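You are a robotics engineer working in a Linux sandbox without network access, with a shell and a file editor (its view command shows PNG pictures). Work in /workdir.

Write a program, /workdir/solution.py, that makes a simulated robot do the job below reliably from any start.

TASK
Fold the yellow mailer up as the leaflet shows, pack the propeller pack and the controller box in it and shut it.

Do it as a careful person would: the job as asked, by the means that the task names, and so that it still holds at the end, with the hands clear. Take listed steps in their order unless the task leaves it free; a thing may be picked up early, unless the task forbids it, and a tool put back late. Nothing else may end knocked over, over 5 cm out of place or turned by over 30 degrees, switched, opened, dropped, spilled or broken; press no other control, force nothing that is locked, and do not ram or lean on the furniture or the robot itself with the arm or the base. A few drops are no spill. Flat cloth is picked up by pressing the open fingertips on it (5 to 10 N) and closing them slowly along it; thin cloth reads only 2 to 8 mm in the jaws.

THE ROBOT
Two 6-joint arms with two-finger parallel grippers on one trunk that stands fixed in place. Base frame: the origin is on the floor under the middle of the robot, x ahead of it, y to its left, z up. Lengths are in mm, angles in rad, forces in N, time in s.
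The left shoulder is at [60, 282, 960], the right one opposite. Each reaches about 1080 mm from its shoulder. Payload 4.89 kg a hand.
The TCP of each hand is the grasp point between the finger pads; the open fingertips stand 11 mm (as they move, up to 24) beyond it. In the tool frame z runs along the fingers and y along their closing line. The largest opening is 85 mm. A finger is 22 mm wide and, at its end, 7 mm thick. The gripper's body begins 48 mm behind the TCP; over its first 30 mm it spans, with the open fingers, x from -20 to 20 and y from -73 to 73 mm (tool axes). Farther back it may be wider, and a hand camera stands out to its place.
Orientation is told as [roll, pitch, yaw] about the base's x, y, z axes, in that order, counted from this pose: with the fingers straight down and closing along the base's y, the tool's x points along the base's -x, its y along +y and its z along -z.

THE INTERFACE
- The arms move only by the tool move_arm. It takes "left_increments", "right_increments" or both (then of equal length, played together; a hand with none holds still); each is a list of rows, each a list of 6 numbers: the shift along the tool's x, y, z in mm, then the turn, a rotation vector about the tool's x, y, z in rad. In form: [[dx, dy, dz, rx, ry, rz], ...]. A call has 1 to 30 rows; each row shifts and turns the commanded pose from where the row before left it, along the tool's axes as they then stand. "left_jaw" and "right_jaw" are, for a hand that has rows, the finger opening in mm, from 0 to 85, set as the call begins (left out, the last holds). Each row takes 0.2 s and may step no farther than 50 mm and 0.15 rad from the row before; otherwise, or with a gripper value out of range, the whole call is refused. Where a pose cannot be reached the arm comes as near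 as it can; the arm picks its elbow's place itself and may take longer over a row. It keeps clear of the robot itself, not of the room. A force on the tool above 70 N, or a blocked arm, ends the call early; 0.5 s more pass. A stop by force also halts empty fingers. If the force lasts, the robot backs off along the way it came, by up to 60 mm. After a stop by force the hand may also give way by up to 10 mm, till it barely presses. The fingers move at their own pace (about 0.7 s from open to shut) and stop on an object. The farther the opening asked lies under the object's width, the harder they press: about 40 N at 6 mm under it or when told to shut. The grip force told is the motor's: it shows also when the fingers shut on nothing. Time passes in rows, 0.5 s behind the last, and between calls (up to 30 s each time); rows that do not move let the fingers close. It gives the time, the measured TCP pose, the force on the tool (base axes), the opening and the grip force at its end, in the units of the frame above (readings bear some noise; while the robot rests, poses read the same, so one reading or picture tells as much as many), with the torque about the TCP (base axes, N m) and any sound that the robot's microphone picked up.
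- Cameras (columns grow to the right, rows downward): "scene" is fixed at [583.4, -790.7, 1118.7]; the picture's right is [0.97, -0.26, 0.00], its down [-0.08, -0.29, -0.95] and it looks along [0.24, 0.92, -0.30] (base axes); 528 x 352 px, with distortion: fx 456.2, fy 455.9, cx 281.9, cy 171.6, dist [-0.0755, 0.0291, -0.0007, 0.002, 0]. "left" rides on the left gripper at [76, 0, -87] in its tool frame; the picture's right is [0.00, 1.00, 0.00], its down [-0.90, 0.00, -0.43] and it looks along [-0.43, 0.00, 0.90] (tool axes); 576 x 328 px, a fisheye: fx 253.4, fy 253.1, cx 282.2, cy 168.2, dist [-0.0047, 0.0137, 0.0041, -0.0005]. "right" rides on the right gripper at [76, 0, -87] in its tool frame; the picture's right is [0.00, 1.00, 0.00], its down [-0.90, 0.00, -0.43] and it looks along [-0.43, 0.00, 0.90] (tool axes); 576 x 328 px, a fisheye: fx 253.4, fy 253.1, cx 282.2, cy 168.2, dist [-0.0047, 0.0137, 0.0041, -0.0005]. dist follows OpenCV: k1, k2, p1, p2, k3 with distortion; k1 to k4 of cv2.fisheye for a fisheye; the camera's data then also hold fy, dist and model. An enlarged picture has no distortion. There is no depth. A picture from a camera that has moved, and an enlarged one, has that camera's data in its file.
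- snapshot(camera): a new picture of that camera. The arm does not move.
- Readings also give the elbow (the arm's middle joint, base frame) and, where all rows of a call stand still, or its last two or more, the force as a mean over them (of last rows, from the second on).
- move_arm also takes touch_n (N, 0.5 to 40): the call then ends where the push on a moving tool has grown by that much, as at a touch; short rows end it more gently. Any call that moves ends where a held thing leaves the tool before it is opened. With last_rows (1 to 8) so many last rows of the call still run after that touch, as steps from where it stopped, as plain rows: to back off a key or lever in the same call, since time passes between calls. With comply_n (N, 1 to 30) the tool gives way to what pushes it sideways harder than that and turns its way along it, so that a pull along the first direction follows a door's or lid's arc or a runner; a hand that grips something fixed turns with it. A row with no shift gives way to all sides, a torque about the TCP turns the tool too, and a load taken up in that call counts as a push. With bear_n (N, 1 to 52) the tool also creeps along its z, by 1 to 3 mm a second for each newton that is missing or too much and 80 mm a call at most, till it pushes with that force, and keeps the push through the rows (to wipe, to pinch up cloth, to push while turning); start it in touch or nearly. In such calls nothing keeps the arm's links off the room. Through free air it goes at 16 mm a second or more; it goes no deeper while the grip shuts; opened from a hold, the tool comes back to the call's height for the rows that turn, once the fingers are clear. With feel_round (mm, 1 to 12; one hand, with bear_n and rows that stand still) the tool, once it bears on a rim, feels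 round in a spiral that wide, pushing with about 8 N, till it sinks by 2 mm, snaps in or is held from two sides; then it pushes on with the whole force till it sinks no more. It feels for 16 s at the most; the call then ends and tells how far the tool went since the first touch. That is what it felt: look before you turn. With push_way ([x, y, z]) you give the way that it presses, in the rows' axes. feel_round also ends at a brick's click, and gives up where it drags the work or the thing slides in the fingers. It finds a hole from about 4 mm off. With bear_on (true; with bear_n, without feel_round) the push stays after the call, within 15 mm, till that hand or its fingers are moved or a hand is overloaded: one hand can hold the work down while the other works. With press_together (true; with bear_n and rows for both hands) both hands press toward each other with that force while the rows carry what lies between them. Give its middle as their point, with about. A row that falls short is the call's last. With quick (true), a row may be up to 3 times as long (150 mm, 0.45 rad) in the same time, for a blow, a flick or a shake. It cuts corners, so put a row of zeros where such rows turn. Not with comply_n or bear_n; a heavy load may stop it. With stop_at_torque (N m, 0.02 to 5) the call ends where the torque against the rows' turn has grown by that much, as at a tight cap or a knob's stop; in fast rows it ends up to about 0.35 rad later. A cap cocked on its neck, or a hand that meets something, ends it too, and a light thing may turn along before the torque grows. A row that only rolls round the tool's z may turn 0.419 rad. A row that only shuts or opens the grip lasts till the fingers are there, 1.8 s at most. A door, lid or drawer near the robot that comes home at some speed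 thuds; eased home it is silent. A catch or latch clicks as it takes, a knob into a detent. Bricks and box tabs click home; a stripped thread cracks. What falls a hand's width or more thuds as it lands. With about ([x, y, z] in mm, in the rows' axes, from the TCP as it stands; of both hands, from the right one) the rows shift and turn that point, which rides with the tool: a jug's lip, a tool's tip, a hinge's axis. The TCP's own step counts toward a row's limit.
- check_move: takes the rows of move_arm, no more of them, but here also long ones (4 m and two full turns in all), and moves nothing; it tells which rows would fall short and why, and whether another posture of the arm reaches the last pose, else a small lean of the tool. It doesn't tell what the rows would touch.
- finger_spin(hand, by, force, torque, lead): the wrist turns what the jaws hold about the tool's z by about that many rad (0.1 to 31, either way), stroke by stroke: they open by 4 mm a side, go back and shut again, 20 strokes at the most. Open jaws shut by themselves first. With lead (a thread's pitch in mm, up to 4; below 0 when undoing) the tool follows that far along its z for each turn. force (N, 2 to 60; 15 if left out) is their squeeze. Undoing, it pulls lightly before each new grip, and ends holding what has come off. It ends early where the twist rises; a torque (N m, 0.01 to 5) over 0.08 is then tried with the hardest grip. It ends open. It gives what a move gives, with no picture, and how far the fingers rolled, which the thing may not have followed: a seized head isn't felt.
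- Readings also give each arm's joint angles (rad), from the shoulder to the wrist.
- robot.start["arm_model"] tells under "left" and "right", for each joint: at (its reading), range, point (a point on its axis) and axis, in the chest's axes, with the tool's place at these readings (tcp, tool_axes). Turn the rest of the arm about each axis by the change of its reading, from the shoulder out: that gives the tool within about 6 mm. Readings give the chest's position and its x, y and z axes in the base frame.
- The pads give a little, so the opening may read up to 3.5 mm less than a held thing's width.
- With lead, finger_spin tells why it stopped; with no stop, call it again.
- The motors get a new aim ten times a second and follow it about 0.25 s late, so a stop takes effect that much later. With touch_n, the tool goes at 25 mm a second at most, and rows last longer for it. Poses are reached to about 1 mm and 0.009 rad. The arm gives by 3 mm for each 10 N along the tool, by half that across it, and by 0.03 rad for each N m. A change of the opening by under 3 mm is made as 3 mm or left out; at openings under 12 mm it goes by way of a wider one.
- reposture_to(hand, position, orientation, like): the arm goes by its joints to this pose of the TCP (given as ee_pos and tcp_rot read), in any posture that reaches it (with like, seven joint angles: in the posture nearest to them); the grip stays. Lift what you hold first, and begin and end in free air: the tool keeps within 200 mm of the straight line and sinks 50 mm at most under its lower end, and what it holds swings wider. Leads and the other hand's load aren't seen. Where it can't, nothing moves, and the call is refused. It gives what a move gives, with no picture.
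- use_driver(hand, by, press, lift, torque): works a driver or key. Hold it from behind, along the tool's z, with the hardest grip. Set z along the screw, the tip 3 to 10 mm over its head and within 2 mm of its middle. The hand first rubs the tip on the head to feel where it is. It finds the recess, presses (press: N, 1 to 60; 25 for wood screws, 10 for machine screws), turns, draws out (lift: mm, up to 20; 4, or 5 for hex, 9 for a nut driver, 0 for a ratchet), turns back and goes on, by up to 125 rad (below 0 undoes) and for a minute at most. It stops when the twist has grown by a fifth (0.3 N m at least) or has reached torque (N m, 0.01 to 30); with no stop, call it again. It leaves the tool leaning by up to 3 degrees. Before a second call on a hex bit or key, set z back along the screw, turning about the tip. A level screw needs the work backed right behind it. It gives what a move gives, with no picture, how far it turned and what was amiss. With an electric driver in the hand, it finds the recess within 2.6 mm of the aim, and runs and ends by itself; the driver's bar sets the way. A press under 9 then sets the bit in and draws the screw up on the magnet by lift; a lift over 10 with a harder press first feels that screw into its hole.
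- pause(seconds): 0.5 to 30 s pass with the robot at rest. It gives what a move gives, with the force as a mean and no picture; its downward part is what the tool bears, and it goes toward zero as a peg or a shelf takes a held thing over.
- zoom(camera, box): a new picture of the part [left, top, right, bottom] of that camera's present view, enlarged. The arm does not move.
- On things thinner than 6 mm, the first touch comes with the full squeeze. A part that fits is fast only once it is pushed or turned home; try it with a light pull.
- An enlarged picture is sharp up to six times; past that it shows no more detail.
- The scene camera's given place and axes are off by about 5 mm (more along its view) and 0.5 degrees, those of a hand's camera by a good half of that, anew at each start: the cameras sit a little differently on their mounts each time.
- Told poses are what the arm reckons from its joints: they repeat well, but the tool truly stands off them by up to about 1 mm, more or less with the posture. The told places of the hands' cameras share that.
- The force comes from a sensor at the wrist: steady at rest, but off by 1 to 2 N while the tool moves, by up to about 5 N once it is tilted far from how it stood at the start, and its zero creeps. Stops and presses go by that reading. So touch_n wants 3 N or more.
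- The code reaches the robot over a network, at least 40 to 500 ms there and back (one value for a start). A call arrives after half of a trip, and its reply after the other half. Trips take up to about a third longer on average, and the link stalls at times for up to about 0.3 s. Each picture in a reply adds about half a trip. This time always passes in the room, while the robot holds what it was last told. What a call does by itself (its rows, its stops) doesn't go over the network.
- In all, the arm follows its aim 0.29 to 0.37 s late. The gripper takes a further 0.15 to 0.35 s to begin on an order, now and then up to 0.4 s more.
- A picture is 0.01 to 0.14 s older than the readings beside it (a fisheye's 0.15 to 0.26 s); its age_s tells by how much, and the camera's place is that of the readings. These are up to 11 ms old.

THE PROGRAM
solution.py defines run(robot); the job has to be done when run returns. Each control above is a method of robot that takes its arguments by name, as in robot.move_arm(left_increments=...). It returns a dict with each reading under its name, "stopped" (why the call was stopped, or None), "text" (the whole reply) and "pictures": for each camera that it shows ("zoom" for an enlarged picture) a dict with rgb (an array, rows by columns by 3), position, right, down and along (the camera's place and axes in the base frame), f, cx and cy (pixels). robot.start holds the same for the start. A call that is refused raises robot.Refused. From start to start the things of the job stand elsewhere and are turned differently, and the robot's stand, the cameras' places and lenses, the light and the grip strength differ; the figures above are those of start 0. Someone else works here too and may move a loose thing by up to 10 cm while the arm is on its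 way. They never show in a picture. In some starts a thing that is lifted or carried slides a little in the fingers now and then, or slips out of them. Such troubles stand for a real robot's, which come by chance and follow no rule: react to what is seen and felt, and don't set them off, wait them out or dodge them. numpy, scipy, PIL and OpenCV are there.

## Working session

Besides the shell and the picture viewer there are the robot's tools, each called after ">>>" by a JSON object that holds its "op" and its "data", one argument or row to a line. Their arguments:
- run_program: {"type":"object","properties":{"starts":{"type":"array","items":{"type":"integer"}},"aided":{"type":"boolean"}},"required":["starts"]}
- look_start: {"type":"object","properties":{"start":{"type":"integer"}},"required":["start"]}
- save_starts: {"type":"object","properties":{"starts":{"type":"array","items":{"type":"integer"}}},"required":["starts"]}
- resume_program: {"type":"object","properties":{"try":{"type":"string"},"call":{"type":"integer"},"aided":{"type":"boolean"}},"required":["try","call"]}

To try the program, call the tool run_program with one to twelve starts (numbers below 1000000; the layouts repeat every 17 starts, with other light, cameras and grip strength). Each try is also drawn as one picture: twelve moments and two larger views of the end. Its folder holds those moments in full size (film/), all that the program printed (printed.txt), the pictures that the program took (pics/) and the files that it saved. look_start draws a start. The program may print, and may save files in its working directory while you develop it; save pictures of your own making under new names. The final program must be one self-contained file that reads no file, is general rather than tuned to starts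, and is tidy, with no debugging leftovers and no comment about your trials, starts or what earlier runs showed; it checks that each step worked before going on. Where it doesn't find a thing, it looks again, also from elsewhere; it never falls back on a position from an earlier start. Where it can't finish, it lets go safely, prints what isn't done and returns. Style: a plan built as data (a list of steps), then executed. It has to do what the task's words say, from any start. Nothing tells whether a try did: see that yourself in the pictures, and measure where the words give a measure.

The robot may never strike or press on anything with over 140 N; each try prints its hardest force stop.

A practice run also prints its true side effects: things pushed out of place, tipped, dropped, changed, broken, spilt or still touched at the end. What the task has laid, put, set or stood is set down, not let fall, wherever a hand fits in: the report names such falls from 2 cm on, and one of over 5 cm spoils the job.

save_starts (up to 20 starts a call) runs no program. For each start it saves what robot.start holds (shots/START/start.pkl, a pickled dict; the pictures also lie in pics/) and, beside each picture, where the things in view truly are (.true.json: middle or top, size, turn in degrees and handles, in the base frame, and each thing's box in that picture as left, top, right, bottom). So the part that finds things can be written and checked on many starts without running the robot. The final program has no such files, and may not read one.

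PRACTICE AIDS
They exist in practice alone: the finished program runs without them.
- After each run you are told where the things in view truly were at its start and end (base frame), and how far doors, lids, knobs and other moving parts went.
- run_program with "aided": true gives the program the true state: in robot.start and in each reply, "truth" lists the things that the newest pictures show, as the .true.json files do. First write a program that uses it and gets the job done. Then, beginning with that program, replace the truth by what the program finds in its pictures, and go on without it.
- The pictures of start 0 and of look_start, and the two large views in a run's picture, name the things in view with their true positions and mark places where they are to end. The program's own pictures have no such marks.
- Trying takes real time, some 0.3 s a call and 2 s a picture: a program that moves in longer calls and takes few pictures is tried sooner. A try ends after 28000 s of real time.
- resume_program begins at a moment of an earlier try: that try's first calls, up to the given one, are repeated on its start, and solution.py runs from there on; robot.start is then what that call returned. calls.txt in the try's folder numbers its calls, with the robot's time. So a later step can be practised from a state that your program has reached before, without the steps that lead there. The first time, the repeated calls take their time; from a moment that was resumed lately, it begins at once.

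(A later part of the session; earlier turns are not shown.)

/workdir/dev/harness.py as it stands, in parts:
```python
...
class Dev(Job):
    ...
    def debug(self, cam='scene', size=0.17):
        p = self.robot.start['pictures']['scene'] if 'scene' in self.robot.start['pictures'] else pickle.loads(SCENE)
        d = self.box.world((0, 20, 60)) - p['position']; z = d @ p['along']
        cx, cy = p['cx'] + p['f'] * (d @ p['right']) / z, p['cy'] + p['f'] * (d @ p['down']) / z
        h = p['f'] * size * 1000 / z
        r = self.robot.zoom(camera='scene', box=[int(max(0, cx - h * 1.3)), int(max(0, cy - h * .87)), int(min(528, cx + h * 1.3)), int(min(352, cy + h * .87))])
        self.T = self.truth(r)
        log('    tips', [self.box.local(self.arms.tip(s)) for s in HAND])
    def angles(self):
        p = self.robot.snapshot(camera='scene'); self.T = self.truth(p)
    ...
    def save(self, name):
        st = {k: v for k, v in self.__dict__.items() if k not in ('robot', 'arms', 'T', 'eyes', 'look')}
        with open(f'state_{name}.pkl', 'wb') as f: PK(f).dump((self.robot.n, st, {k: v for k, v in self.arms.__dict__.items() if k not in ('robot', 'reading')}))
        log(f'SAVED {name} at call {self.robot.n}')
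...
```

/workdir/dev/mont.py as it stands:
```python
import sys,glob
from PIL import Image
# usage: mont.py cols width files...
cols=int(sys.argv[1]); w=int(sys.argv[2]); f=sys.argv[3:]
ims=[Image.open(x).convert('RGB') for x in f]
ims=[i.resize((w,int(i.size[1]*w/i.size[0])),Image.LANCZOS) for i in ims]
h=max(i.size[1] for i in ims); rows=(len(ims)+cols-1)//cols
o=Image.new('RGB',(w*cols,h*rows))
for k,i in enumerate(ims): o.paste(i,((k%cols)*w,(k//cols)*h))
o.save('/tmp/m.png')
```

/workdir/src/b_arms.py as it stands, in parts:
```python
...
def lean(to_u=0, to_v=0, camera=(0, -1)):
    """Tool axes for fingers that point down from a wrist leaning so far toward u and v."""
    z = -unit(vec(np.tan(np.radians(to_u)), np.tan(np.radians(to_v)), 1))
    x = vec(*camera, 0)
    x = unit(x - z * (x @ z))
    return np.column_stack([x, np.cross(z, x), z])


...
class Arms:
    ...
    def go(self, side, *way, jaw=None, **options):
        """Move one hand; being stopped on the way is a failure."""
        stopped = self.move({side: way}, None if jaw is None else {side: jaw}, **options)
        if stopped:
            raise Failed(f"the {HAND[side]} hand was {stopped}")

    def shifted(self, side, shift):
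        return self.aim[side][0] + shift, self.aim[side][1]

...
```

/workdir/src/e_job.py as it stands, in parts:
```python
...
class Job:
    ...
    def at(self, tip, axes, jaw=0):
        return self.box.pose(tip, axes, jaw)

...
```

```bash
cd /workdir && cat /tmp/s.py && cat src/a_head.py src/b_arms.py src/e_job.py
```

```text
def script(j):
    arms=j.arms; side=1
    j.square_back(1); j.save('squared')
    j.side_wall(1); j.angles(); j.save('rolled')
    arms.go(side, j.at((side * 80, 0, 60), lean(side*3,0), 62), step=6); j.angles()
    arms.go(side, j.at((side * 80, 0, 42), lean(), 62), step=6)
    j.debug()
    arms.go(side, j.at((side * 85, 0, 43), lean(), 10), jaw=0, step=3, rest=6)
    j.debug()
    for k in range(2):
        arms.go(side, arms.shifted(side,-4*Z), step=2, rest=2); j.angles()
    arms.go(side, arms.shifted(side,6*Z))
    arms.go(side, jaw=50, rest=4); j.angles()
    arms.go(side, arms.shifted(side, 80 * Z))
    j.debug()
"""Fold a roll-end mailer, pack two small boxes in it and shut it, with two hands.

The mailer's frame has its origin on the table under the middle of its floor,
u to the right, v toward the lid and z up.  Lengths are in mm, angles in degrees.
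"""
import cv2
import numpy as np
from scipy import ndimage, optimize
from scipy.spatial.transform import Rotation

X, Y, Z = np.eye(3)
TABLE = 750.0
HAND = {-1: "left", 1: "right"}     # a side of the mailer and the hand that works there
STIFFNESS = 2.4                     # N for each mm that a hand is sent into something


class Failed(Exception):
    """A step could not be done."""


def vec(*parts):
    return np.array(parts, float)


def unit(a):
    return a / np.linalg.norm(a)


def sin(a):
    return np.sin(np.radians(a))


def cos(a):
    return np.cos(np.radians(a))


def rot(axis, angle):
    return Rotation.from_rotvec(unit(np.asarray(axis, float)) * np.radians(angle)).as_matrix()


def wrap(angle, period=360):
    return (angle + period / 2) % period - period / 2


def span(first, last, step):
    """Evenly spaced values from first to last, no farther apart than step."""
    return np.linspace(first, last, int(np.ceil(abs(last - first) / step)) + 1)


class Frame:
    """A place and a turn on the table."""

    def __init__(self, x, y, yaw):
        self.origin, self.yaw, self.axes = vec(x, y, TABLE), yaw, rot(Z, yaw)

    def world(self, points):
        return self.origin + np.asarray(points, float) @ self.axes.T

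    def local(self, points):
        return (np.asarray(points, float) - self.origin) @ self.axes

    def pose(self, tip, axes, jaw=0):
        """The TCP pose that puts the point between the fingertips at tip."""
        axes = self.axes @ axes
        return self.world(tip) - finger_length(jaw) * axes[:, 2], axes


ROOM = Frame(0, 0, -90)             # the axes of a mailer whose lid points away from the robot


# ---------------------------------------------------------------- the hands

def finger_length(jaw):
    """How far the fingertips stand beyond the TCP at this opening."""
    return np.sqrt(57.1 ** 2 - (jaw / 2 - 5.4) ** 2) - 33.0


def lean(to_u=0, to_v=0, camera=(0, -1)):
    """Tool axes for fingers that point down from a wrist leaning so far toward u and v."""
    z = -unit(vec(np.tan(np.radians(to_u)), np.tan(np.radians(to_v)), 1))
    x = vec(*camera, 0)
    x = unit(x - z * (x @ z))
    return np.column_stack([x, np.cross(z, x), z])


def lowest(axes):
    """How far the lowest corner of shut fingertips lies under the point between them."""
    return 11 * abs(axes[2, 0]) + 7 * abs(axes[2, 1])


def between(start, way, step, turn):
    """The poses along a list of poses, no farther apart than step and turn."""
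    poses = []
    for end in way:
        shift = end[0] - start[0]
        spin = Rotation.from_matrix(start[1].T @ end[1]).as_rotvec()
        n = int(max(1, np.ceil(np.linalg.norm(shift) / step), np.ceil(np.degrees(np.linalg.norm(spin)) / turn)))
        poses += [(start[0] + shift * i / n, start[1] @ Rotation.from_rotvec(spin * i / n).as_matrix())
                  for i in range(1, n + 1)]
        start = end
    return poses


class Arms:
    """Moves the hands through lists of poses, and keeps track of the commanded ones."""

    def __init__(self, robot):
        self.robot, self.reading = robot, robot.start
        self.aim = {side: self.measured(side) for side in HAND}
        self.jaw = {side: self.read(side, "grip_width") for side in HAND}

    def read(self, side, name):
        return self.reading[f"{HAND[side]}_{name}"]

    def measured(self, side):
        axes = Rotation.from_euler("xyz", self.read(side, "tcp_rot")).as_matrix() @ np.diag([-1.0, 1, -1])
        return vec(*self.read(side, "ee_pos")), axes

    def tip(self, side):
        place, axes = self.measured(side)
        return place + finger_length(self.jaw[side]) * axes[:, 2]

    def rows(self, side, poses):
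        rows, (place, axes) = [], self.aim[side]
        for new_place, new_axes in poses:
            spin = Rotation.from_matrix(axes.T @ new_axes).as_rotvec()
            rows.append([float(x) for x in (*(axes.T @ (new_place - place)), *spin)])
            place, axes = new_place, new_axes
        return rows

    def move(self, ways, jaws=None, step=40, turn=8, rest=0, **options):
        """Play the hands' ways together; tells why the move was stopped, if it was."""
        paths = {side: between(self.aim[side], way, step, turn) or [self.aim[side]] for side, way in ways.items()}
        count = max(map(len, paths.values())) + rest
        for side, jaw in (jaws or {}).items():
            self.jaw[side] = options[HAND[side] + "_jaw"] = float(jaw)
        for first in range(0, count, 30):
            parts = {side: (path + path[-1:] * count)[first:min(first + 30, count)] for side, path in paths.items()}
            rows = {HAND[side] + "_increments": self.rows(side, part) for side, part in parts.items()}
            self.reading = self.robot.move_arm(**rows, **options)
            stopped = self.reading["stopped"] or ("out of reach" in self.reading["text"] and "out of reach")
            if stopped:
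                self.aim = {side: self.measured(side) for side in HAND}
                return stopped
            self.aim.update({side: part[-1] for side, part in parts.items()})
        return None

    def go(self, side, *way, jaw=None, **options):
        """Move one hand; being stopped on the way is a failure."""
        stopped = self.move({side: way}, None if jaw is None else {side: jaw}, **options)
        if stopped:
            raise Failed(f"the {HAND[side]} hand was {stopped}")

    def shifted(self, side, shift):
        return self.aim[side][0] + shift, self.aim[side][1]

    def give(self, side):
        """How far the hand stands off its commanded place."""
        return self.measured(side)[0] - self.aim[side][0]

    def wait(self, seconds):
        self.reading = self.robot.pause(seconds=seconds)


# ---------------------------------------------------------------- the job

class Job:
    def __init__(self, robot):
        self.robot, self.arms = robot, Arms(robot)
        self.box = None

    def at(self, tip, axes, jaw=0):
        return self.box.pose(tip, axes, jaw)

    def hover(self, side, tip, axes, jaw=0, height=130):
        """Rise, cross over at a safe height and come down to tip."""
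        arms = self.arms
        over = self.at((tip[0], tip[1], max(height, tip[2])), axes, jaw)
        rise = max(0, TABLE + height - arms.tip(side)[2])
        arms.go(side, arms.shifted(side, rise * Z), over, self.at(tip, axes, jaw), jaw=jaw)

    def press(self, side, u, v, axes, force=35, height=130, jaw=0):
        """Hold the card down with the fingertips."""
        arms, level = self.arms, 3 + lowest(axes)
        self.hover(side, (u, v, level + 6), axes, jaw, height)
        arms.go(side, self.at((u, v, level - force / STIFFNESS), axes, jaw), step=4, rest=1)
        if arms.read(side, "force")[2] < force / 3:
            raise Failed("felt no card to hold down")

    def align(self):
        arms = self.arms
        goal = Frame(self.edge + 70, 40, -90)
        for _ in range(9):
            box = self.look()
            turn, shift = wrap(goal.yaw - box.yaw), goal.origin - box.origin
            if abs(turn) < 3 and abs(shift[0]) < 5 and abs(shift[1]) < 20:
                return
            turn = np.clip(1.35 * turn, -50, 50)
            shift = 1.15 * shift
            ways = {side: [Frame(*(box.origin + shift * t)[:2], -90 + turn * (t - 0.5)).pose(
                (side * 100, 0, 1), lean(side * 12, -12)) for t in span(0, 1, 1 / (3 + abs(turn) / 4 + np.linalg.norm(shift) / 8))]
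                for side in HAND}
            arms.move({side: [(way[0][0] + h * Z, way[0][1]) for h in (80, 12)] for side, way in ways.items()}, {-1: 0, 1: 0})
            arms.move({side: way[:1] for side, way in ways.items()}, step=4)
            arms.move(ways, rest=1)
            arms.move({side: [arms.shifted(side, 80 * Z)] for side in HAND})
        raise Failed("the blank does not follow the hands")

    def back_wall(self):
        arms = self.arms
        axes = lean(15, -10)
        self.hover(1, (30, -102, 12), axes, height=90)
        arms.go(1, self.at((30, -102, -8), axes), step=4, rest=1)
        def arc(a):
            r = np.interp(a, (80, 112), (190, 50))
            axes = lean(np.interp(a, (45, 100), (-50, -25)), np.interp(a, (30, 90, 120, 150), (0, 30, 30, 15)), camera=(1, 0))
            u = np.interp(a, (80, 112), (-48, -20))
            return self.at((u, 51.5 + r * cos(a), 1.5 + r * sin(a)), axes)
        place, axes = arc(6)
        arms.go(-1, (place + self.box.axes @ vec(-70, 0, 120), axes), (place + self.box.axes @ vec(-70, 0, 10), axes), arc(6), jaw=0)
        self.press(1, 0, -25, lean(0, -50), jaw=85, height=40)
        arms.go(-1, *[arc(a) for a in span(6, 80, 7)], *[arc(a) for a in span(84, 153, 4)])
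        self.debug()
        arms.wait(10)
        axes = lean(-35, 15, camera=(1, 0))
        arms.go(-1, *[arc(a) for a in span(153, 120, 7)], self.at((-35, 75, 60), axes), self.at((-70, 105, 60), axes), self.at((-190, 105, 70), axes))
        self.debug()

    def front_wall(self):
        arms = self.arms
        arms.go(-1, self.at((-230, -40, 100), lean(-20, -20)))
        arms.go(1, arms.shifted(1, 40 * Z))
        self.press(1, 30, 22, lean(15, -8), height=60)
        axes = lean(-20, -40)
        def arc(a, r=50, off=9):
            return self.at((-45, -51.5 - r * cos(a) - off * sin(a), 1.5 + r * sin(a) - off * cos(a)), axes)
        self.hover(-1, (-45, -135, -22), axes, height=60)
        arms.go(-1, self.at((-45, -108, -22), axes), *[arc(a, 54) for a in span(-10, 30, 8)], *[arc(a) for a in span(35, 160, 6)], step=10)
        self.debug()
        arms.wait(10)
        arms.go(-1, *[arc(a) for a in span(150, 70, 15)], self.at((-45, -110, 110), axes))
        self.debug()

    def hold(self, side):
        """Grip the front wall and bear down on it."""
        arms, axes = self.arms, lean(side * 25, 0, camera=(side, 0))
        self.hover(side, (side * 50, -53, 75), axes, jaw=30, height=100)
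        arms.go(side, self.at((side * 32, -52, 34), axes, 30), step=15)
        arms.go(side, jaw=0, rest=4)
        arms.go(side, arms.shifted(side, -5 * Z), step=3, rest=1)

    def let_go(self, side):
        arms = self.arms
        arms.go(side, arms.shifted(side, 5 * Z))
        arms.go(side, jaw=24, rest=3)
        arms.go(side, arms.shifted(side, -60 * arms.aim[side][1][:, 2]))

    def ear(self, side, end, peak=164):
        arms = self.arms
        def arc(a, r=35, off=10, z=15):
            axes = lean(side * 48, -end * np.interp(a, (60, 150), (0, 30)), camera=(side, 0))
            return self.at((side * (85 + r * cos(a) + off * sin(a)), end * (52.5 - r * sin(a) + off * cos(a)), z), axes)
        place, axes = arc(-32)
        out = side * self.box.axes[:, 0]
        arms.go(side, (place + 55 * out + 90 * Z, axes), (place + 45 * out + 20 * Z, axes), jaw=0)
        arms.go(side, *[arc(a) for a in span(-32, peak, 9)], rest=10)
        arms.go(side, *[arc(a) for a in span(peak, 60, 15)], (arc(60)[0] + 50 * out + 90 * Z, arc(60)[1]))

    def square_back(self, side):
        axes = lean(side * 58, 0, camera=(side, 0))
        self.arms.go(side, *[self.at((side * u, v, z), axes) for u, v, z in ((160, 85, 70), (110, 85, 36), (72, 85, 36))])
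        self.arms.go(side, self.at((side * 72, 63, 36), axes), step=5, rest=3)
        self.angles()
        self.arms.go(side, *[self.at((side * u, v, z), axes) for u, v, z in ((72, 80, 36), (160, 80, 70))])
        self.angles()

    def side_wall(self, side):
        arms = self.arms
        place, axes = arms.aim[-side]
        foot = self.box.world((-side * 90, 0, 0))
        def tilt(a):
            turn = rot(-side * self.box.axes[:, 1], a)
            return foot + turn @ (place + 4 * Z - foot), turn @ axes
        def rise(b):
            r = np.interp(b, (30, 70), (114, 99))
            return self.at((side * (88.3 + r * cos(b) + 9 * sin(b)), 0, 1.5 + r * sin(b) - 9 * cos(b)), lean(side * np.interp(b, (30, 90), (45, 25)), 0))
        def roll(a, jaw=0, r=36):
            axes = lean(side * np.interp(a, (105, 150), (25, 5)), 0)
            return self.at((side * (88.3 + r * cos(a) + 8 * sin(a) + jaw / 2), 0, 64.5 + r * sin(a) - 3 * cos(a)), axes, jaw)
        arms.go(side, self.at((side * 260, 0, 90), lean(side * 45, 0)), self.at((side * 245, 0, 16), lean(side * 45, 0)), jaw=0)
        arms.go(-side, *[tilt(a) for a in span(0, 13, 2)])
        arms.go(side, rise(11))
        self.debug()
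        arms.go(-side, *[tilt(a) for a in span(13, 0, 2)], (place, axes))
        self.angles()
        arms.go(side, *[rise(b) for b in span(11, 90, 6)])
        self.angles()
        arms.go(side, *[roll(a) for a in span(96, 152, 6)])
        self.angles()
        for jaw in (21, 42, 62):
            arms.go(side, roll(152, jaw, 36 + jaw / 10), jaw=jaw, step=6, rest=2)
```

```bash
cd /workdir && cat dev/harness.py dev/mk.py dev/last.sh dev/dry.py dev/vis.py
```

```text
# ================================================================ dev harness
import pickle, time
np.set_printoptions(precision=1, suppress=True, linewidth=200)
LOG = open('log.txt', 'w')
def log(*a):
    LOG.write(' '.join(str(x) for x in a) + '\n'); LOG.flush()
PIV = {'left outer wall': (-88.3, 0), 'right outer wall': (88.3, 0), 'front wall': (0, -51.5), 'back wall': (0, 51.5)}
class Spy:
    def __init__(s, r, n): s.r = r; s.start = r.start; s.Refused = r.Refused; s.n = n
    def __getattr__(s, name):
        def f(**k):
            r = getattr(s.r, name)(**k); s.n += 1
            extra = [l[:150] for l in r['text'].split('\n') if not l.startswith(('t:', 'left_', 'right_', 'chest')) and 'joints allow' not in l and 'changed by as much' not in l]
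            if name in ('move_arm', 'pause'):
                hs = ''.join(h[0].upper() for h in ('left', 'right') if h + '_increments' in k)
                log(f"  #{s.n} {r['t']} {hs}{' touch' if 'touch_n' in k else ''} FL {r['left_force']} w{r['left_grip_width']} FR {r['right_force']} w{r['right_grip_width']}", *extra)
            return r
        return f
import io
class PK(pickle.Pickler):
    def persistent_id(s, o):
        return o.__name__ if isinstance(o, type) and globals().get(o.__name__) is o else None
class UPK(pickle.Unpickler):
    def persistent_load(s, i): return globals()[i]
def short(n): return ''.join(w[0] for w in n.replace('yellow mailer ', '').split()).upper() if n != 'yellow mailer lid' else 'LID'
class Dev(Job):
    def truth(self, r):
        T = {t['name']: t for t in r.get('truth') or []}
        m = T.get('yellow mailer')
        log('    TRUTH', ' '.join(f"{short(n)}={t['now']:.0f}" for n, t in T.items() if 'now' in t and abs(t['now']) > 0.7), m and (m['centre'], m['yaw'], m['tilt']))
        return T
    def debug(self, cam='scene', size=0.17):
        p = self.robot.start['pictures']['scene'] if 'scene' in self.robot.start['pictures'] else pickle.loads(SCENE)
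        d = self.box.world((0, 20, 60)) - p['position']; z = d @ p['along']
        cx, cy = p['cx'] + p['f'] * (d @ p['right']) / z, p['cy'] + p['f'] * (d @ p['down']) / z
        h = p['f'] * size * 1000 / z
        r = self.robot.zoom(camera='scene', box=[int(max(0, cx - h * 1.3)), int(max(0, cy - h * .87)), int(min(528, cx + h * 1.3)), int(min(352, cy + h * .87))])
        self.T = self.truth(r)
        log('    tips', [self.box.local(self.arms.tip(s)) for s in HAND])
    def angles(self):
        p = self.robot.snapshot(camera='scene'); self.T = self.truth(p)
    def trace(self, side, way, labels=None):
        rob = self.arms.robot; self.arms.robot = rob.r; out = []
        for i, p in enumerate(way):
            self.arms.go(side, p); rob.n += 1
            out.append(f"{labels[i] if labels is not None else i:.0f}:" + ','.join(f'{x:.0f}' for x in np.array(self.arms.read(side, 'force')) @ self.box.axes))
        self.arms.robot = rob; log('    trace uvz', ' '.join(out))
    def true_box(self):
        T = self.truth(self.robot.snapshot(camera='scene'))
        m = T['yellow mailer']; self.T = T
        self.box = Frame(*m['centre'][:2], m['yaw'])
        return self.box
    def save(self, name):
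        st = {k: v for k, v in self.__dict__.items() if k not in ('robot', 'arms', 'T', 'eyes', 'look')}
        with open(f'state_{name}.pkl', 'wb') as f: PK(f).dump((self.robot.n, st, {k: v for k, v in self.arms.__dict__.items() if k not in ('robot', 'reading')}))
        log(f'SAVED {name} at call {self.robot.n}')
def run(robot):
    n, st, ar = UPK(io.BytesIO(STATE)).load() if STATE else (0, {}, {})
    job = Dev(Spy(robot, n)); job.__dict__.update(st); job.arms.__dict__.update(ar)
    try:
        script(job)
    except Failed as e:
        log('FAILED', e); job.debug()
"""mk.py START [TRY STATE] < script : builds a dev solution.py"""
import sys,glob,pickle
start=int(sys.argv[1])
src=''.join(open(f).read() for f in sorted(glob.glob('src/*.py')))
p=dict(pickle.load(open(f'shots/{start}/start.pkl','rb'))['pictures']['scene']); p.pop('rgb')
state=b''
if len(sys.argv)>2:
    state=open(glob.glob(f'runs/{sys.argv[2]}*/state_{sys.argv[3]}.pkl')[0],'rb').read()
    import re,pickletools
    print('resume call',[a for o,a,_ in pickletools.genops(state) if o.name.startswith('BININT')][0])
open('solution.py','w').write(src+open('dev/harness.py').read()+f'\nSCENE={pickle.dumps(p)!r}\nSTATE={state!r}\n'+sys.stdin.read())
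#!/bin/bash
# last.sh [cols width] : log of the newest run + montage of its zooms
d=$(ls -d /workdir/runs/*/ | tail -1); echo $d; cat ${d}log.txt | cut -c1-260 | tail -${N:-70}; tail -5 ${d}printed.txt
rm -f /tmp/m.png; python3 /workdir/dev/mont.py ${1:-3} ${2:-440} $(ls ${d}pics/*zoom.png | tail -${K:-12}) 2>/dev/null
"""dry.py [edge y] < script : kinematics-only run of a script; reports reach and wrist margins per call"""
import sys, glob; sys.path.insert(0, '/workdir/dev')
exec(''.join(open(f).read() for f in sorted(glob.glob('/workdir/src/*.py'))))
from kin import Arm
import inspect
np.set_printoptions(precision=2, suppress=True, linewidth=200)
def log(*a): pass
class Fake:
    class Refused(Exception): pass
    def __init__(s):
        s.arm = {h: Arm(0, h) for h in ('left', 'right')}; s.q = {h: a.q0 for h, a in s.arm.items()}
        s.pose = {h: a.fk(a.q0)[:2] for h, a in s.arm.items()}; s.jaw = dict(left=85, right=85); s.start = s.reply(); s.rows = 0
    def reply(s):
        r = dict(stopped=None, text='')
        for h, (p, R) in s.pose.items():
            r[h + '_ee_pos'] = p; r[h + '_tcp_rot'] = Rotation.from_matrix(R @ np.diag([-1., 1, -1])).as_euler('xyz')
            r[h + '_grip_width'] = s.jaw[h]; r[h + '_force'] = [0, 0, 30]; r[h + '_joint angles'] = s.q[h]
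        return r
    def pause(s, **k): return s.reply()
    def move_arm(s, **k):
        where = [f'{f.function}:{f.lineno}' for f in inspect.stack()[2:6] if f.function not in ('go', 'move', '<module>', 'script')]
        for h in s.arm:
            s.jaw[h] = k.get(h + '_jaw', s.jaw[h]); Q = []; E = 0
            for row in k.get(h + '_increments', []):
                assert np.linalg.norm(row[:3]) <= 50 and np.linalg.norm(row[3:]) <= 0.15
                p, R = s.pose[h]; s.pose[h] = (p + R @ row[:3], R @ Rotation.from_rotvec(row[3:]).as_matrix())
                s.q[h], e = s.arm[h].ik(s.pose[h], s.q[h]); Q.append(s.q[h]); E = max(E, e)
            if Q:
                Q = np.array(Q); s.rows += len(Q); el, w2, w3 = Q[:, 3].min(), np.abs(np.sin(Q[:, 5])).min(), np.abs(Q[:, 6]).max()
                if E > 0.5 or el < 0.45 or w2 < 0.35 or w3 > 2.8: print(h, where, f'err {E:.0f} elbow {el:.2f} sinw2 {w2:.2f} w3 {w3:.2f}')
        return s.reply()
class Dry(Job):
    def debug(s, *a, **k): pass
    def save(s, *a): pass
    def angles(s): pass
    def trace(s, side, way, labels=None): s.arms.go(side, *way)
exec(sys.stdin.read())
for edge, y in [(600, 40), (650, 40)] if len(sys.argv) < 2 else [tuple(map(float, a.split(','))) for a in sys.argv[1:]]:
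    j = Dry(Fake()); j.edge = edge; j.box = Frame(edge + 70, y, -90); j.look = j.true_box = lambda *a, **k: j.box
    print('edge', edge, 'y', y); script(j); print(' rows', j.robot.rows)
import numpy as np, json, cv2
from PIL import Image
def load(path):
    c=json.load(open(path.replace('.png','.json'))); c['rgb']=np.array(Image.open(path).convert('RGB'))
    return c
def proj(c,P):
    P=np.asarray(P,float); d=P-np.array(c['position'])
    x=d@np.array(c['right']); y=d@np.array(c['down']); z=d@np.array(c['along'])
    f=c['f']; fy=c.get('fy',f); k=c.get('dist'); m=c.get('model')
    if m=='fisheye':
        r=np.hypot(x,y)+1e-9; th=np.arctan2(r,z); t2=th*th
        s=th*(1+t2*(k[0]+t2*(k[1]+t2*(k[2]+t2*k[3]))))/r
        return np.stack([c['cx']+f*x*s,c['cy']+fy*y*s],-1)
    a=x/z;b=y/z
    if m=='radial':
        r2=a*a+b*b; g=1+r2*(k[0]+r2*(k[1]+r2*k[4]))
        a,b=a*g+2*k[2]*a*b+k[3]*(r2+2*a*a), b*g+k[2]*(r2+2*b*b)+2*k[3]*a*b
    return np.stack([c['cx']+f*a,c['cy']+fy*b],-1)
def ortho(c,cen,yaw,ur,vr,z,s):
    u=np.arange(ur[0],ur[1],1/s); v=np.arange(vr[1],vr[0],-1/s)
    U,V=np.meshgrid(u,v); ca,sa=np.cos(yaw),np.sin(yaw)
    P=np.stack([cen[0]+ca*U-sa*V,cen[1]+sa*U+ca*V,np.full_like(U,z)],-1)
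    q=proj(c,P).astype(np.float32)
    return cv2.remap(c['rgb'],q[...,0],q[...,1],cv2.INTER_CUBIC)
def grid(im,ur,vr,s,step=20):
    im=im.copy()
    for u in range(int(np.ceil(ur[0]/step))*step,ur[1],step):
        x=int((u-ur[0])*s); cv2.line(im,(x,0),(x,10),(0,0,255),1); cv2.putText(im,str(u),(x-10,22),0,0.35,(0,0,255),1)
        for v in range(int(np.ceil(vr[0]/step))*step,vr[1],step):
            cv2.circle(im,(x,int((vr[1]-v)*s)),1,(0,0,255),-1)
    for v in range(int(np.ceil(vr[0]/step))*step,vr[1],step):
        y=int((vr[1]-v)*s); cv2.line(im,(0,y),(10,y),(0,0,255),1); cv2.putText(im,str(v),(12,y+4),0,0.35,(0,0,255),1)
    return im
```

>>> {"op": "resume_program", "data": {
  "try": "023_start0",
  "call": 68,
  "aided": true
}}

```text
start 0: the program ran to its end; ended at 249 s after 34 calls; force stops 0; side effects: mailer front is still touched; picture: runs/024_start0/film.png
truly, at the start (base frame, mm): yellow mailer middle [730.0, -10.0, 752.0], turned -122.0 degrees; propeller pack middle [948.0, 307.0, 758.0], turned 28.0 degrees; yellow mailer inside top [733.0, -12.0, 753.0], turned -122.0 degrees; controller box middle [778.0, -283.0, 759.0], turned 90.0 degrees; yellow mailer right inner wall middle [629.0, -170.0, 752.0], turned to -0.0 degrees (shut 90.0, open 0.0); yellow mailer right wall top middle [647.0, -141.0, 752.0], turned to -0.0 degrees (shut 90.0, open 0.0); yellow mailer right front ear middle [603.0, -57.0, 752.0], turned to -0.0 degrees (shut 90.0, open 0.0); yellow mailer right outer wall middle [666.0, -111.0, 752.0], turned to 0.0 degrees (shut 90.0, open 0.0); yellow mailer left front ear middle [718.0, 125.0, 752.0], turned to -0.0 degrees (shut 90.0, open 0.0); yellow mailer right back ear middle [741.0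, -144.0, 752.0], turned to -0.0 degrees (shut 90.0, open 0.0); yellow mailer front wall middle [660.0, 34.0, 752.0], turned to -0.0 degrees (shut 90.0, open 0.0); yellow mailer left wall top middle [812.0, 121.0, 752.0], turned to -0.0 degrees (shut 90.0, open 0.0); yellow mailer left inner wall middle [830.0, 150.0, 752.0], turned to -0.0 degrees (shut 90.0, open 0.0); yellow mailer left outer wall middle [794.0, 92.0, 752.0], turned to 0.0 degrees (shut 90.0, open 0.0); yellow mailer right lid wing middle [815.0, -182.0, 752.0], turned to -0.0 degrees (shut 90.0, open 0.0)
truly, at the end (base frame, mm): yellow mailer middle [670.0, 36.0, 752.0], turned -92.0 degrees; propeller pack middle [948.0, 307.0, 758.0], turned 28.0 degrees; yellow mailer inside top [674.0, 36.0, 753.0], turned -92.0 degrees; controller box middle [778.0, -283.0, 759.0], turned 90.0 degrees; yellow mailer front wall middle [618.0, 38.0, 783.0], turned to 89.8 degrees (shut 90.0, open 0.0); yellow mailer left front ear middle [644.0, 122.0, 782.0], turned to 91.4 degrees (shut 90.0, open 0.0); yellow mailer right inner wall middle [666.0, -62.0, 823.0], turned to 45.1 degrees (shut 90.0, open 0.0); yellow mailer right lid wing middle [732.0, -66.0, 863.0], turned to -0.0 degrees (shut 90.0, open 0.0); yellow mailer left back ear middle [704.0, 121.0, 783.0], turned to 87.8 degrees (shut 90.0, open 0.0); yellow mailer right wall top middle [665.0, -90.0, 804.0], turned to 53.9 degrees (shut 90.0, open 0.0); yellow mailer left outer wall middle [674.0, 156.0, 752.0], turned to 0.8 degrees (shut 90.0, open 0.0); yellow mailer lid middle [736.0, 34.0, 863.0], turned to -9.5 degrees (shut 90.0, open 0.0); yellow mailer back wall middle [723.0, 34.0, 783.0], turned to 86.6 degrees (shut 90.0, open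 0.0); yellow mailer right back ear middle [697.0, -51.0, 783.0], turned to 86.9 degrees (shut 90.0, open 0.0); yellow mailer right front ear middle [637.0, -48.0, 782.0], turned to 88.8 degrees (shut 90.0, open 0.0); yellow mailer right outer wall middle [665.0, -72.0, 776.0], turned to 51.8 degrees (shut 90.0, open 0.0)
truly, parts that move: yellow mailer right inner wall turns from 90 (shut) to 0 (open) degrees: -0 at the start, -0 to 81.1 on the way, 45.1 at the end; yellow mailer right wall top turns from 90 (shut) to 0 (open) degrees: -0 at the start, -0 to 99.3 on the way, 53.9 at the end; yellow mailer right front ear turns from 90 (shut) to 0 (open) degrees: -0 at the start, -27.8 to 160.1 on the way, 88.8 at the end; yellow mailer right outer wall turns from 90 (shut) to 0 (open) degrees: 0 at the start, 0 to 90.4 on the way, 51.8 at the end; yellow mailer left front ear turns from 90 (shut) to 0 (open) degrees: -0 at the start, -27.8 to 160.2 on the way, 91.4 at the end; yellow mailer right back ear turns from 90 (shut) to 0 (open) degrees: -0 at the start, -39.9 to 152.4 on the way, 86.9 at the end; yellow mailer front wall turns from 90 (shut) to 0 (open) degrees: -0 at the start, -2.8 to 146.4 on the way, 89.8 at the end; yellow mailer left wall top turns from 90 (shut) to 0 (open) degrees: -0 at the start, -0 to 0.4 on the way, 0.4 at the end
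```

```bash
cd /workdir && N=50 K=4 dev/last.sh 3 440
```

```text
/workdir/runs/024_start0/
  #69 196.4 R FL [-0.4, -0.5, 8.5] w2.7 FR [1.8, 0.1, -0.5] w0.0
  #70 199.1 R FL [-0.8, 0.9, 8.6] w2.7 FR [3.4, -1.1, 1.3] w0.0
    TRUTH RBE=87 FW=90 LFE=92 LBE=88 RFE=93 BW=93 LID=-10 ([670.0, 38.0, 751.0], -92.0, 0)
  #72 201.5 R FL [0.0, -2.2, 7.7] w2.7 FR [1.0, 1.1, 0.2] w0.0
    TRUTH FW=90 LFE=92 LBE=88 BW=88 RBE=87 RFE=93 ([670.0, 37.0, 752.0], -92.0, 0)
SAVED squared at call 73
  #74 206.2 R FL [-0.9, -3.7, 8.6] w2.7 FR [1.6, -0.1, 0.5] w0.0
  #75 208.8 L FL [-0.5, -3.1, 1.4] w2.7 FR [1.4, -0.3, 0.6] w0.0
  #76 210.3 R FL [-0.4, -3.9, 1.4] w2.7 FR [1.3, 0.6, 0.4] w0.0
    TRUTH FW=90 LFE=91 LBE=88 LOW=13 BW=87 RFE=93 LID=-10 ([669.0, 40.0, 772.0], -92.0, 13)
    tips [array([-40.9, -51.9,  45.4]), array([201.8,   0. ,  14.2])]
  #78 213.8 L FL [-2.2, -3.8, 11.8] w2.7 FR [0.9, -0.4, -0.6] w0.0
    TRUTH RIW=6 FW=90 LFE=91 RWT=7 LBE=88 ROW=13 LOW=1 BW=87 RFE=93 RBE=87 LID=-10 ([669.0, 37.0, 752.0], -92.0, 0)
  #80 218.5 R FL [-1.6, -3.8, 12.1] w3.2 FR [0.8, 0.0, -0.6] w0.0
    TRUTH RIW=5 FW=90 LFE=91 RWT=6 ROW=85 LBE=88 RBE=89 RFE=93 LOW=1 BW=87 LID=-10 ([669.0, 38.0, 752.0], -92.0, 0)
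  #82 222.3 R FL [-1.6, -1.3, 11.3] w2.7 FR [0.4, -2.0, 2.2] w0.0
    TRUTH RIW=13 RWT=48 FW=90 LFE=91 ROW=90 RBE=90 RFE=93 LID=-10 LBE=88 LOW=1 BW=87 ([669.0, 38.0, 752.0], -92.0, 0)
  #84 224.8 R FL [-1.7, -1.2, 11.2] w2.7 FR [0.3, 0.8, 1.6] w20.7
  #85 226.7 R FL [-1.8, -1.3, 11.4] w2.7 FR [0.8, -0.3, 1.1] w42.0
  #86 228.5 R FL [-1.7, -1.6, 11.1] w2.7 FR [-0.5, 0.8, 1.4] w62.1
    TRUTH RIW=9 RWT=49 FW=90 LFE=91 ROW=90 RBE=90 RFE=93 LBE=88 LOW=1 LID=-10 BW=87 ([669.0, 38.0, 751.0], -92.0, 0)
SAVED rolled at call 87
  #88 231.2 R FL [-1.3, -1.2, 10.8] w2.7 FR [0.4, -0.1, 2.4] w62.1
    TRUTH RWT=87 RIW=11 ROW=90 FW=90 LFE=91 RBE=90 RFE=93 LBE=88 LOW=1 BW=87 LID=-10 ([669.0, 38.0, 751.0], -92.0, 0)
  #90 233.6 R FL [-1.4, -0.6, 11.4] w2.7 FR [0.4, -0.1, 3.1] w62.1
    TRUTH RWT=99 ROW=90 RIW=25 RBE=90 RFE=92 FW=90 LFE=91 LBE=88 BW=87 LOW=1 LID=-10 ([669.0, 38.0, 751.0], -92.0, 0)
    tips [array([-32.4, -52. ,  32.7]), array([80.3, -0.1, 42.7])]
  #92 237.0 R FL [-2.9, -3.9, 13.0] w2.7 FR [0.3, 5.2, -0.3] w16.3
    TRUTH RWT=91 RIW=72 ROW=89 RBE=89 RFE=89 FW=90 LFE=91 LBE=88 BW=87 LOW=1 LID=-10 ([669.0, 36.0, 752.0], -92.0, 0)
    tips [array([-30.8, -52. ,  33. ]), array([83.3, -1. , 41.8])]
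  #94 239.5 R FL [-1.7, -6.3, 10.9] w2.7 FR [-0.6, 2.4, 3.5] w16.0
    TRUTH RWT=90 RIW=74 ROW=89 RBE=89 RFE=89 FW=90 LFE=91 LBE=88 BW=87 LOW=1 LID=-10 ([669.0, 36.0, 752.0], -92.0, 0)
  #96 241.9 R FL [-0.8, -7.0, 10.7] w2.7 FR [-5.2, 1.7, 11.7] w16.0
    TRUTH RWT=88 RIW=77 ROW=89 RBE=89 RFE=89 FW=90 LFE=91 LBE=88 BW=87 LOW=1 LID=-10 ([670.0, 36.0, 751.0], -92.0, 0)
  #98 243.7 R FL [-2.2, -6.1, 11.9] w2.7 FR [0.8, 2.8, -0.1] w15.1
  #99 246.3 R FL [-1.7, -6.0, 11.5] w2.7 FR [0.1, 0.7, 1.0] w50.0
    TRUTH RWT=76 RIW=58 ROW=86 RBE=89 RFE=89 FW=90 LFE=91 LBE=88 BW=87 LOW=1 LID=-10 ([670.0, 36.0, 752.0], -92.0, 0)
  #101 248.5 R FL [-1.5, -5.4, 11.7] w2.7 FR [-0.3, 0.5, -0.4] w50.0
    TRUTH FW=90 LFE=91 RIW=45 LBE=88 RWT=54 LOW=1 LID=-10 BW=87 RBE=87 RFE=89 ROW=52 ([670.0, 36.0, 752.0], -92.0, 0)
    tips [array([-30.8, -51.8,  32.6]), array([ 86. ,  -0.9, 124.1])]
```

View /tmp/m.png

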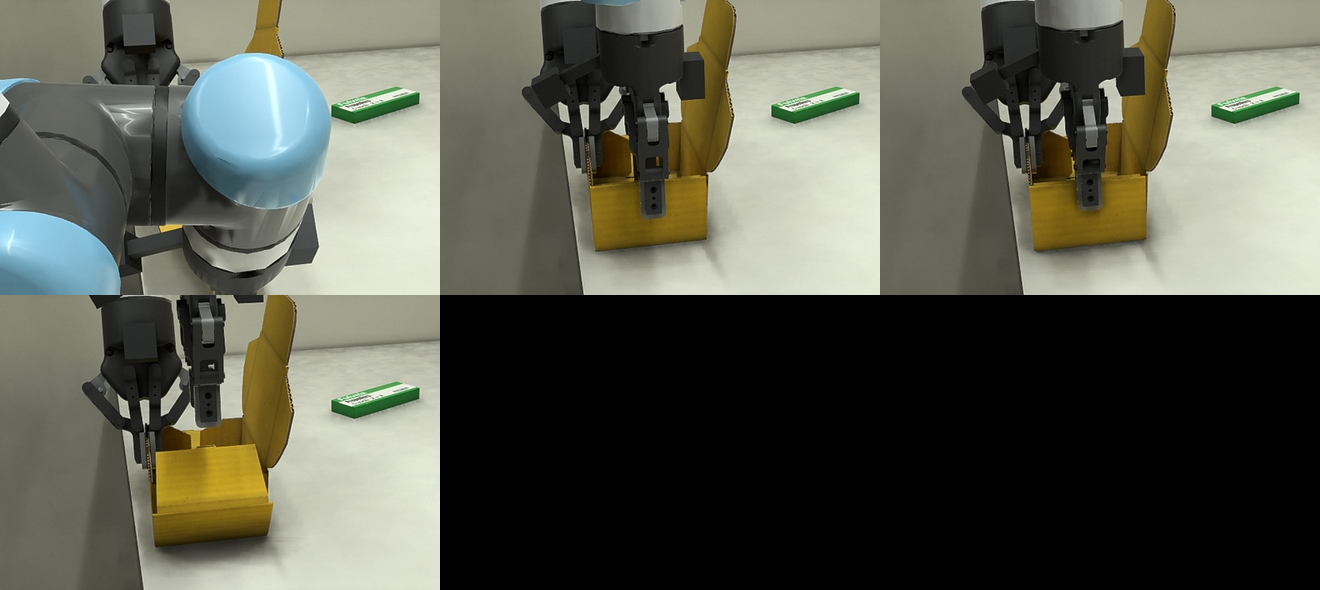

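```bash
cd /workdir
cat > /tmp/s.py <<'E'
def script(j):
    arms=j.arms; side=1
    arms.go(side, j.at((side * 80, 0, 60), lean(side*3,0), 62), j.at((side * 76, 0, 42), lean(), 62), step=6)
    def pinch(w, z, out=92, **k):
        arms.go(side, j.at((side * (out - w / 2), 0, z), lean(), w), jaw=w, step=4, rest=2, **k); j.angles()
    pinch(52, 42); pinch(42, 38); pinch(42, 20); j.debug()
    pinch(32, 18); pinch(24, 18); j.save('deep'); pinch(18, 18, 91); pinch(14, 18, 91); pinch(10.5, 18, 90.5); j.debug()
    pinch(10.5, 12, 90.5)
    arms.go(side, jaw=0, rest=4); j.angles()
    arms.go(side, arms.shifted(side,-4*Z), step=2, rest=2); j.angles()
    arms.go(side, arms.shifted(side,4*Z))
    arms.go(side, jaw=30, rest=4); j.angles()
    arms.go(side, arms.shifted(side, 80 * Z))
    j.debug()
E
python3 dev/mk.py 0 024 rolled < /tmp/s.py
```

```text
resume call 87
```

>>> {"op": "resume_program", "data": {
  "try": "024_start0",
  "call": 87,
  "aided": true
}}

```text
start 0: the program ran to its end; ended at 247 s after 12 calls; force stops 0; side effects: mailer front is still touched; mailer right inner is still touched; picture: runs/025_start0/film.png
truly, at the start (base frame, mm): yellow mailer middle [730.0, -10.0, 752.0], turned -122.0 degrees; propeller pack middle [948.0, 307.0, 758.0], turned 28.0 degrees; yellow mailer inside top [733.0, -12.0, 753.0], turned -122.0 degrees; controller box middle [778.0, -283.0, 759.0], turned 90.0 degrees; yellow mailer right inner wall middle [629.0, -170.0, 752.0], turned to -0.0 degrees (shut 90.0, open 0.0); yellow mailer right wall top middle [647.0, -141.0, 752.0], turned to -0.0 degrees (shut 90.0, open 0.0); yellow mailer right front ear middle [603.0, -57.0, 752.0], turned to -0.0 degrees (shut 90.0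, open 0.0); yellow mailer right outer wall middle [666.0, -111.0, 752.0], turned to 0.0 degrees (shut 90.0, open 0.0); yellow mailer left front ear middle [718.0, 125.0, 752.0], turned to -0.0 degrees (shut 90.0, open 0.0); yellow mailer right back ear middle [741.0, -144.0, 752.0], turned to -0.0 degrees (shut 90.0, open 0.0); yellow mailer front wall middle [660.0, 34.0, 752.0], turned to -0.0 degrees (shut 90.0, open 0.0); yellow mailer left wall top middle [812.0, 121.0, 752.0], turned to -0.0 degrees (shut 90.0, open 0.0); yellow mailer left inner wall middle [830.0, 150.0, 752.0], turned to -0.0 degrees (shut 90.0, open 0.0); yellow mailer left outer wall middle [794.0, 92.0, 752.0], turned to 0.0 degrees (shut 90.0, open 0.0); yellow mailer right lid wing middle [815.0, -182.0, 752.0], turned to -0.0 degrees (shut 90.0, open 0.0)
truly, at the end (base frame, mm): yellow mailer middle [669.0, 37.0, 751.0], turned -92.0 degrees; propeller pack middle [948.0, 307.0, 758.0], turned 28.0 degrees; yellow mailer inside top [673.0, 37.0, 753.0], turned -92.0 degrees; controller box middle [778.0, -283.0, 759.0], turned 90.0 degrees; yellow mailer right inner wall middle [667.0, -37.0, 785.0], turned to 77.8 degrees (shut 90.0, open 0.0); yellow mailer right outer wall middle [666.0, -52.0, 783.0], turned to 89.0 degrees (shut 90.0, open 0.0); yellow mailer right wall top middle [666.0, -49.0, 815.0], turned to 87.1 degrees (shut 90.0, open 0.0); yellow mailer right front ear middle [638.0, -47.0, 782.0], turned to 89.4 degrees (shut 90.0, open 0.0); yellow mailer right back ear middle [697.0, -49.0, 783.0], turned to 89.3 degrees (shut 90.0, open 0.0); yellow mailer front wall middle [618.0, 39.0, 783.0], turned to 90.0 degrees (shut 90.0, open 0.0); yellow mailer left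 front ear middle [643.0, 123.0, 782.0], turned to 91.4 degrees (shut 90.0, open 0.0); yellow mailer left back ear middle [703.0, 122.0, 783.0], turned to 87.8 degrees (shut 90.0, open 0.0); yellow mailer back wall middle [723.0, 35.0, 783.0], turned to 86.6 degrees (shut 90.0, open 0.0); yellow mailer right lid wing middle [732.0, -65.0, 863.0], turned to -0.0 degrees (shut 90.0, open 0.0); yellow mailer left outer wall middle [674.0, 157.0, 752.0], turned to 0.8 degrees (shut 90.0, open 0.0); yellow mailer lid middle [736.0, 35.0, 863.0], turned to -9.5 degrees (shut 90.0, open 0.0)
truly, parts that move: yellow mailer right inner wall turns from 90 (shut) to 0 (open) degrees: -0 at the start, -0 to 78.2 on the way, 77.8 at the end; yellow mailer right wall top turns from 90 (shut) to 0 (open) degrees: -0 at the start, -0 to 99.2 on the way, 87.1 at the end; yellow mailer right front ear turns from 90 (shut) to 0 (open) degrees: -0 at the start, -0 to 92.7 on the way, 89.4 at the end; yellow mailer right outer wall turns from 90 (shut) to 0 (open) degrees: 0 at the start, 0 to 90.4 on the way, 89 at the end; yellow mailer left front ear turns from 90 (shut) to 0 (open) degrees: -0 at the start, -0 to 91.5 on the way, 91.4 at the end; yellow mailer right back ear turns from 90 (shut) to 0 (open) degrees: -0 at the start, -0 to 90.2 on the way, 89.3 at the end; yellow mailer front wall turns from 90 (shut) to 0 (open) degrees: -0 at the start, -0 to 90.2 on the way, 90 at the end; yellow mailer left wall top turns from 90 (shut) to 0 (open) degrees: -0 at the start, -0 to 0.4 on the way, 0.4 at the end
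```

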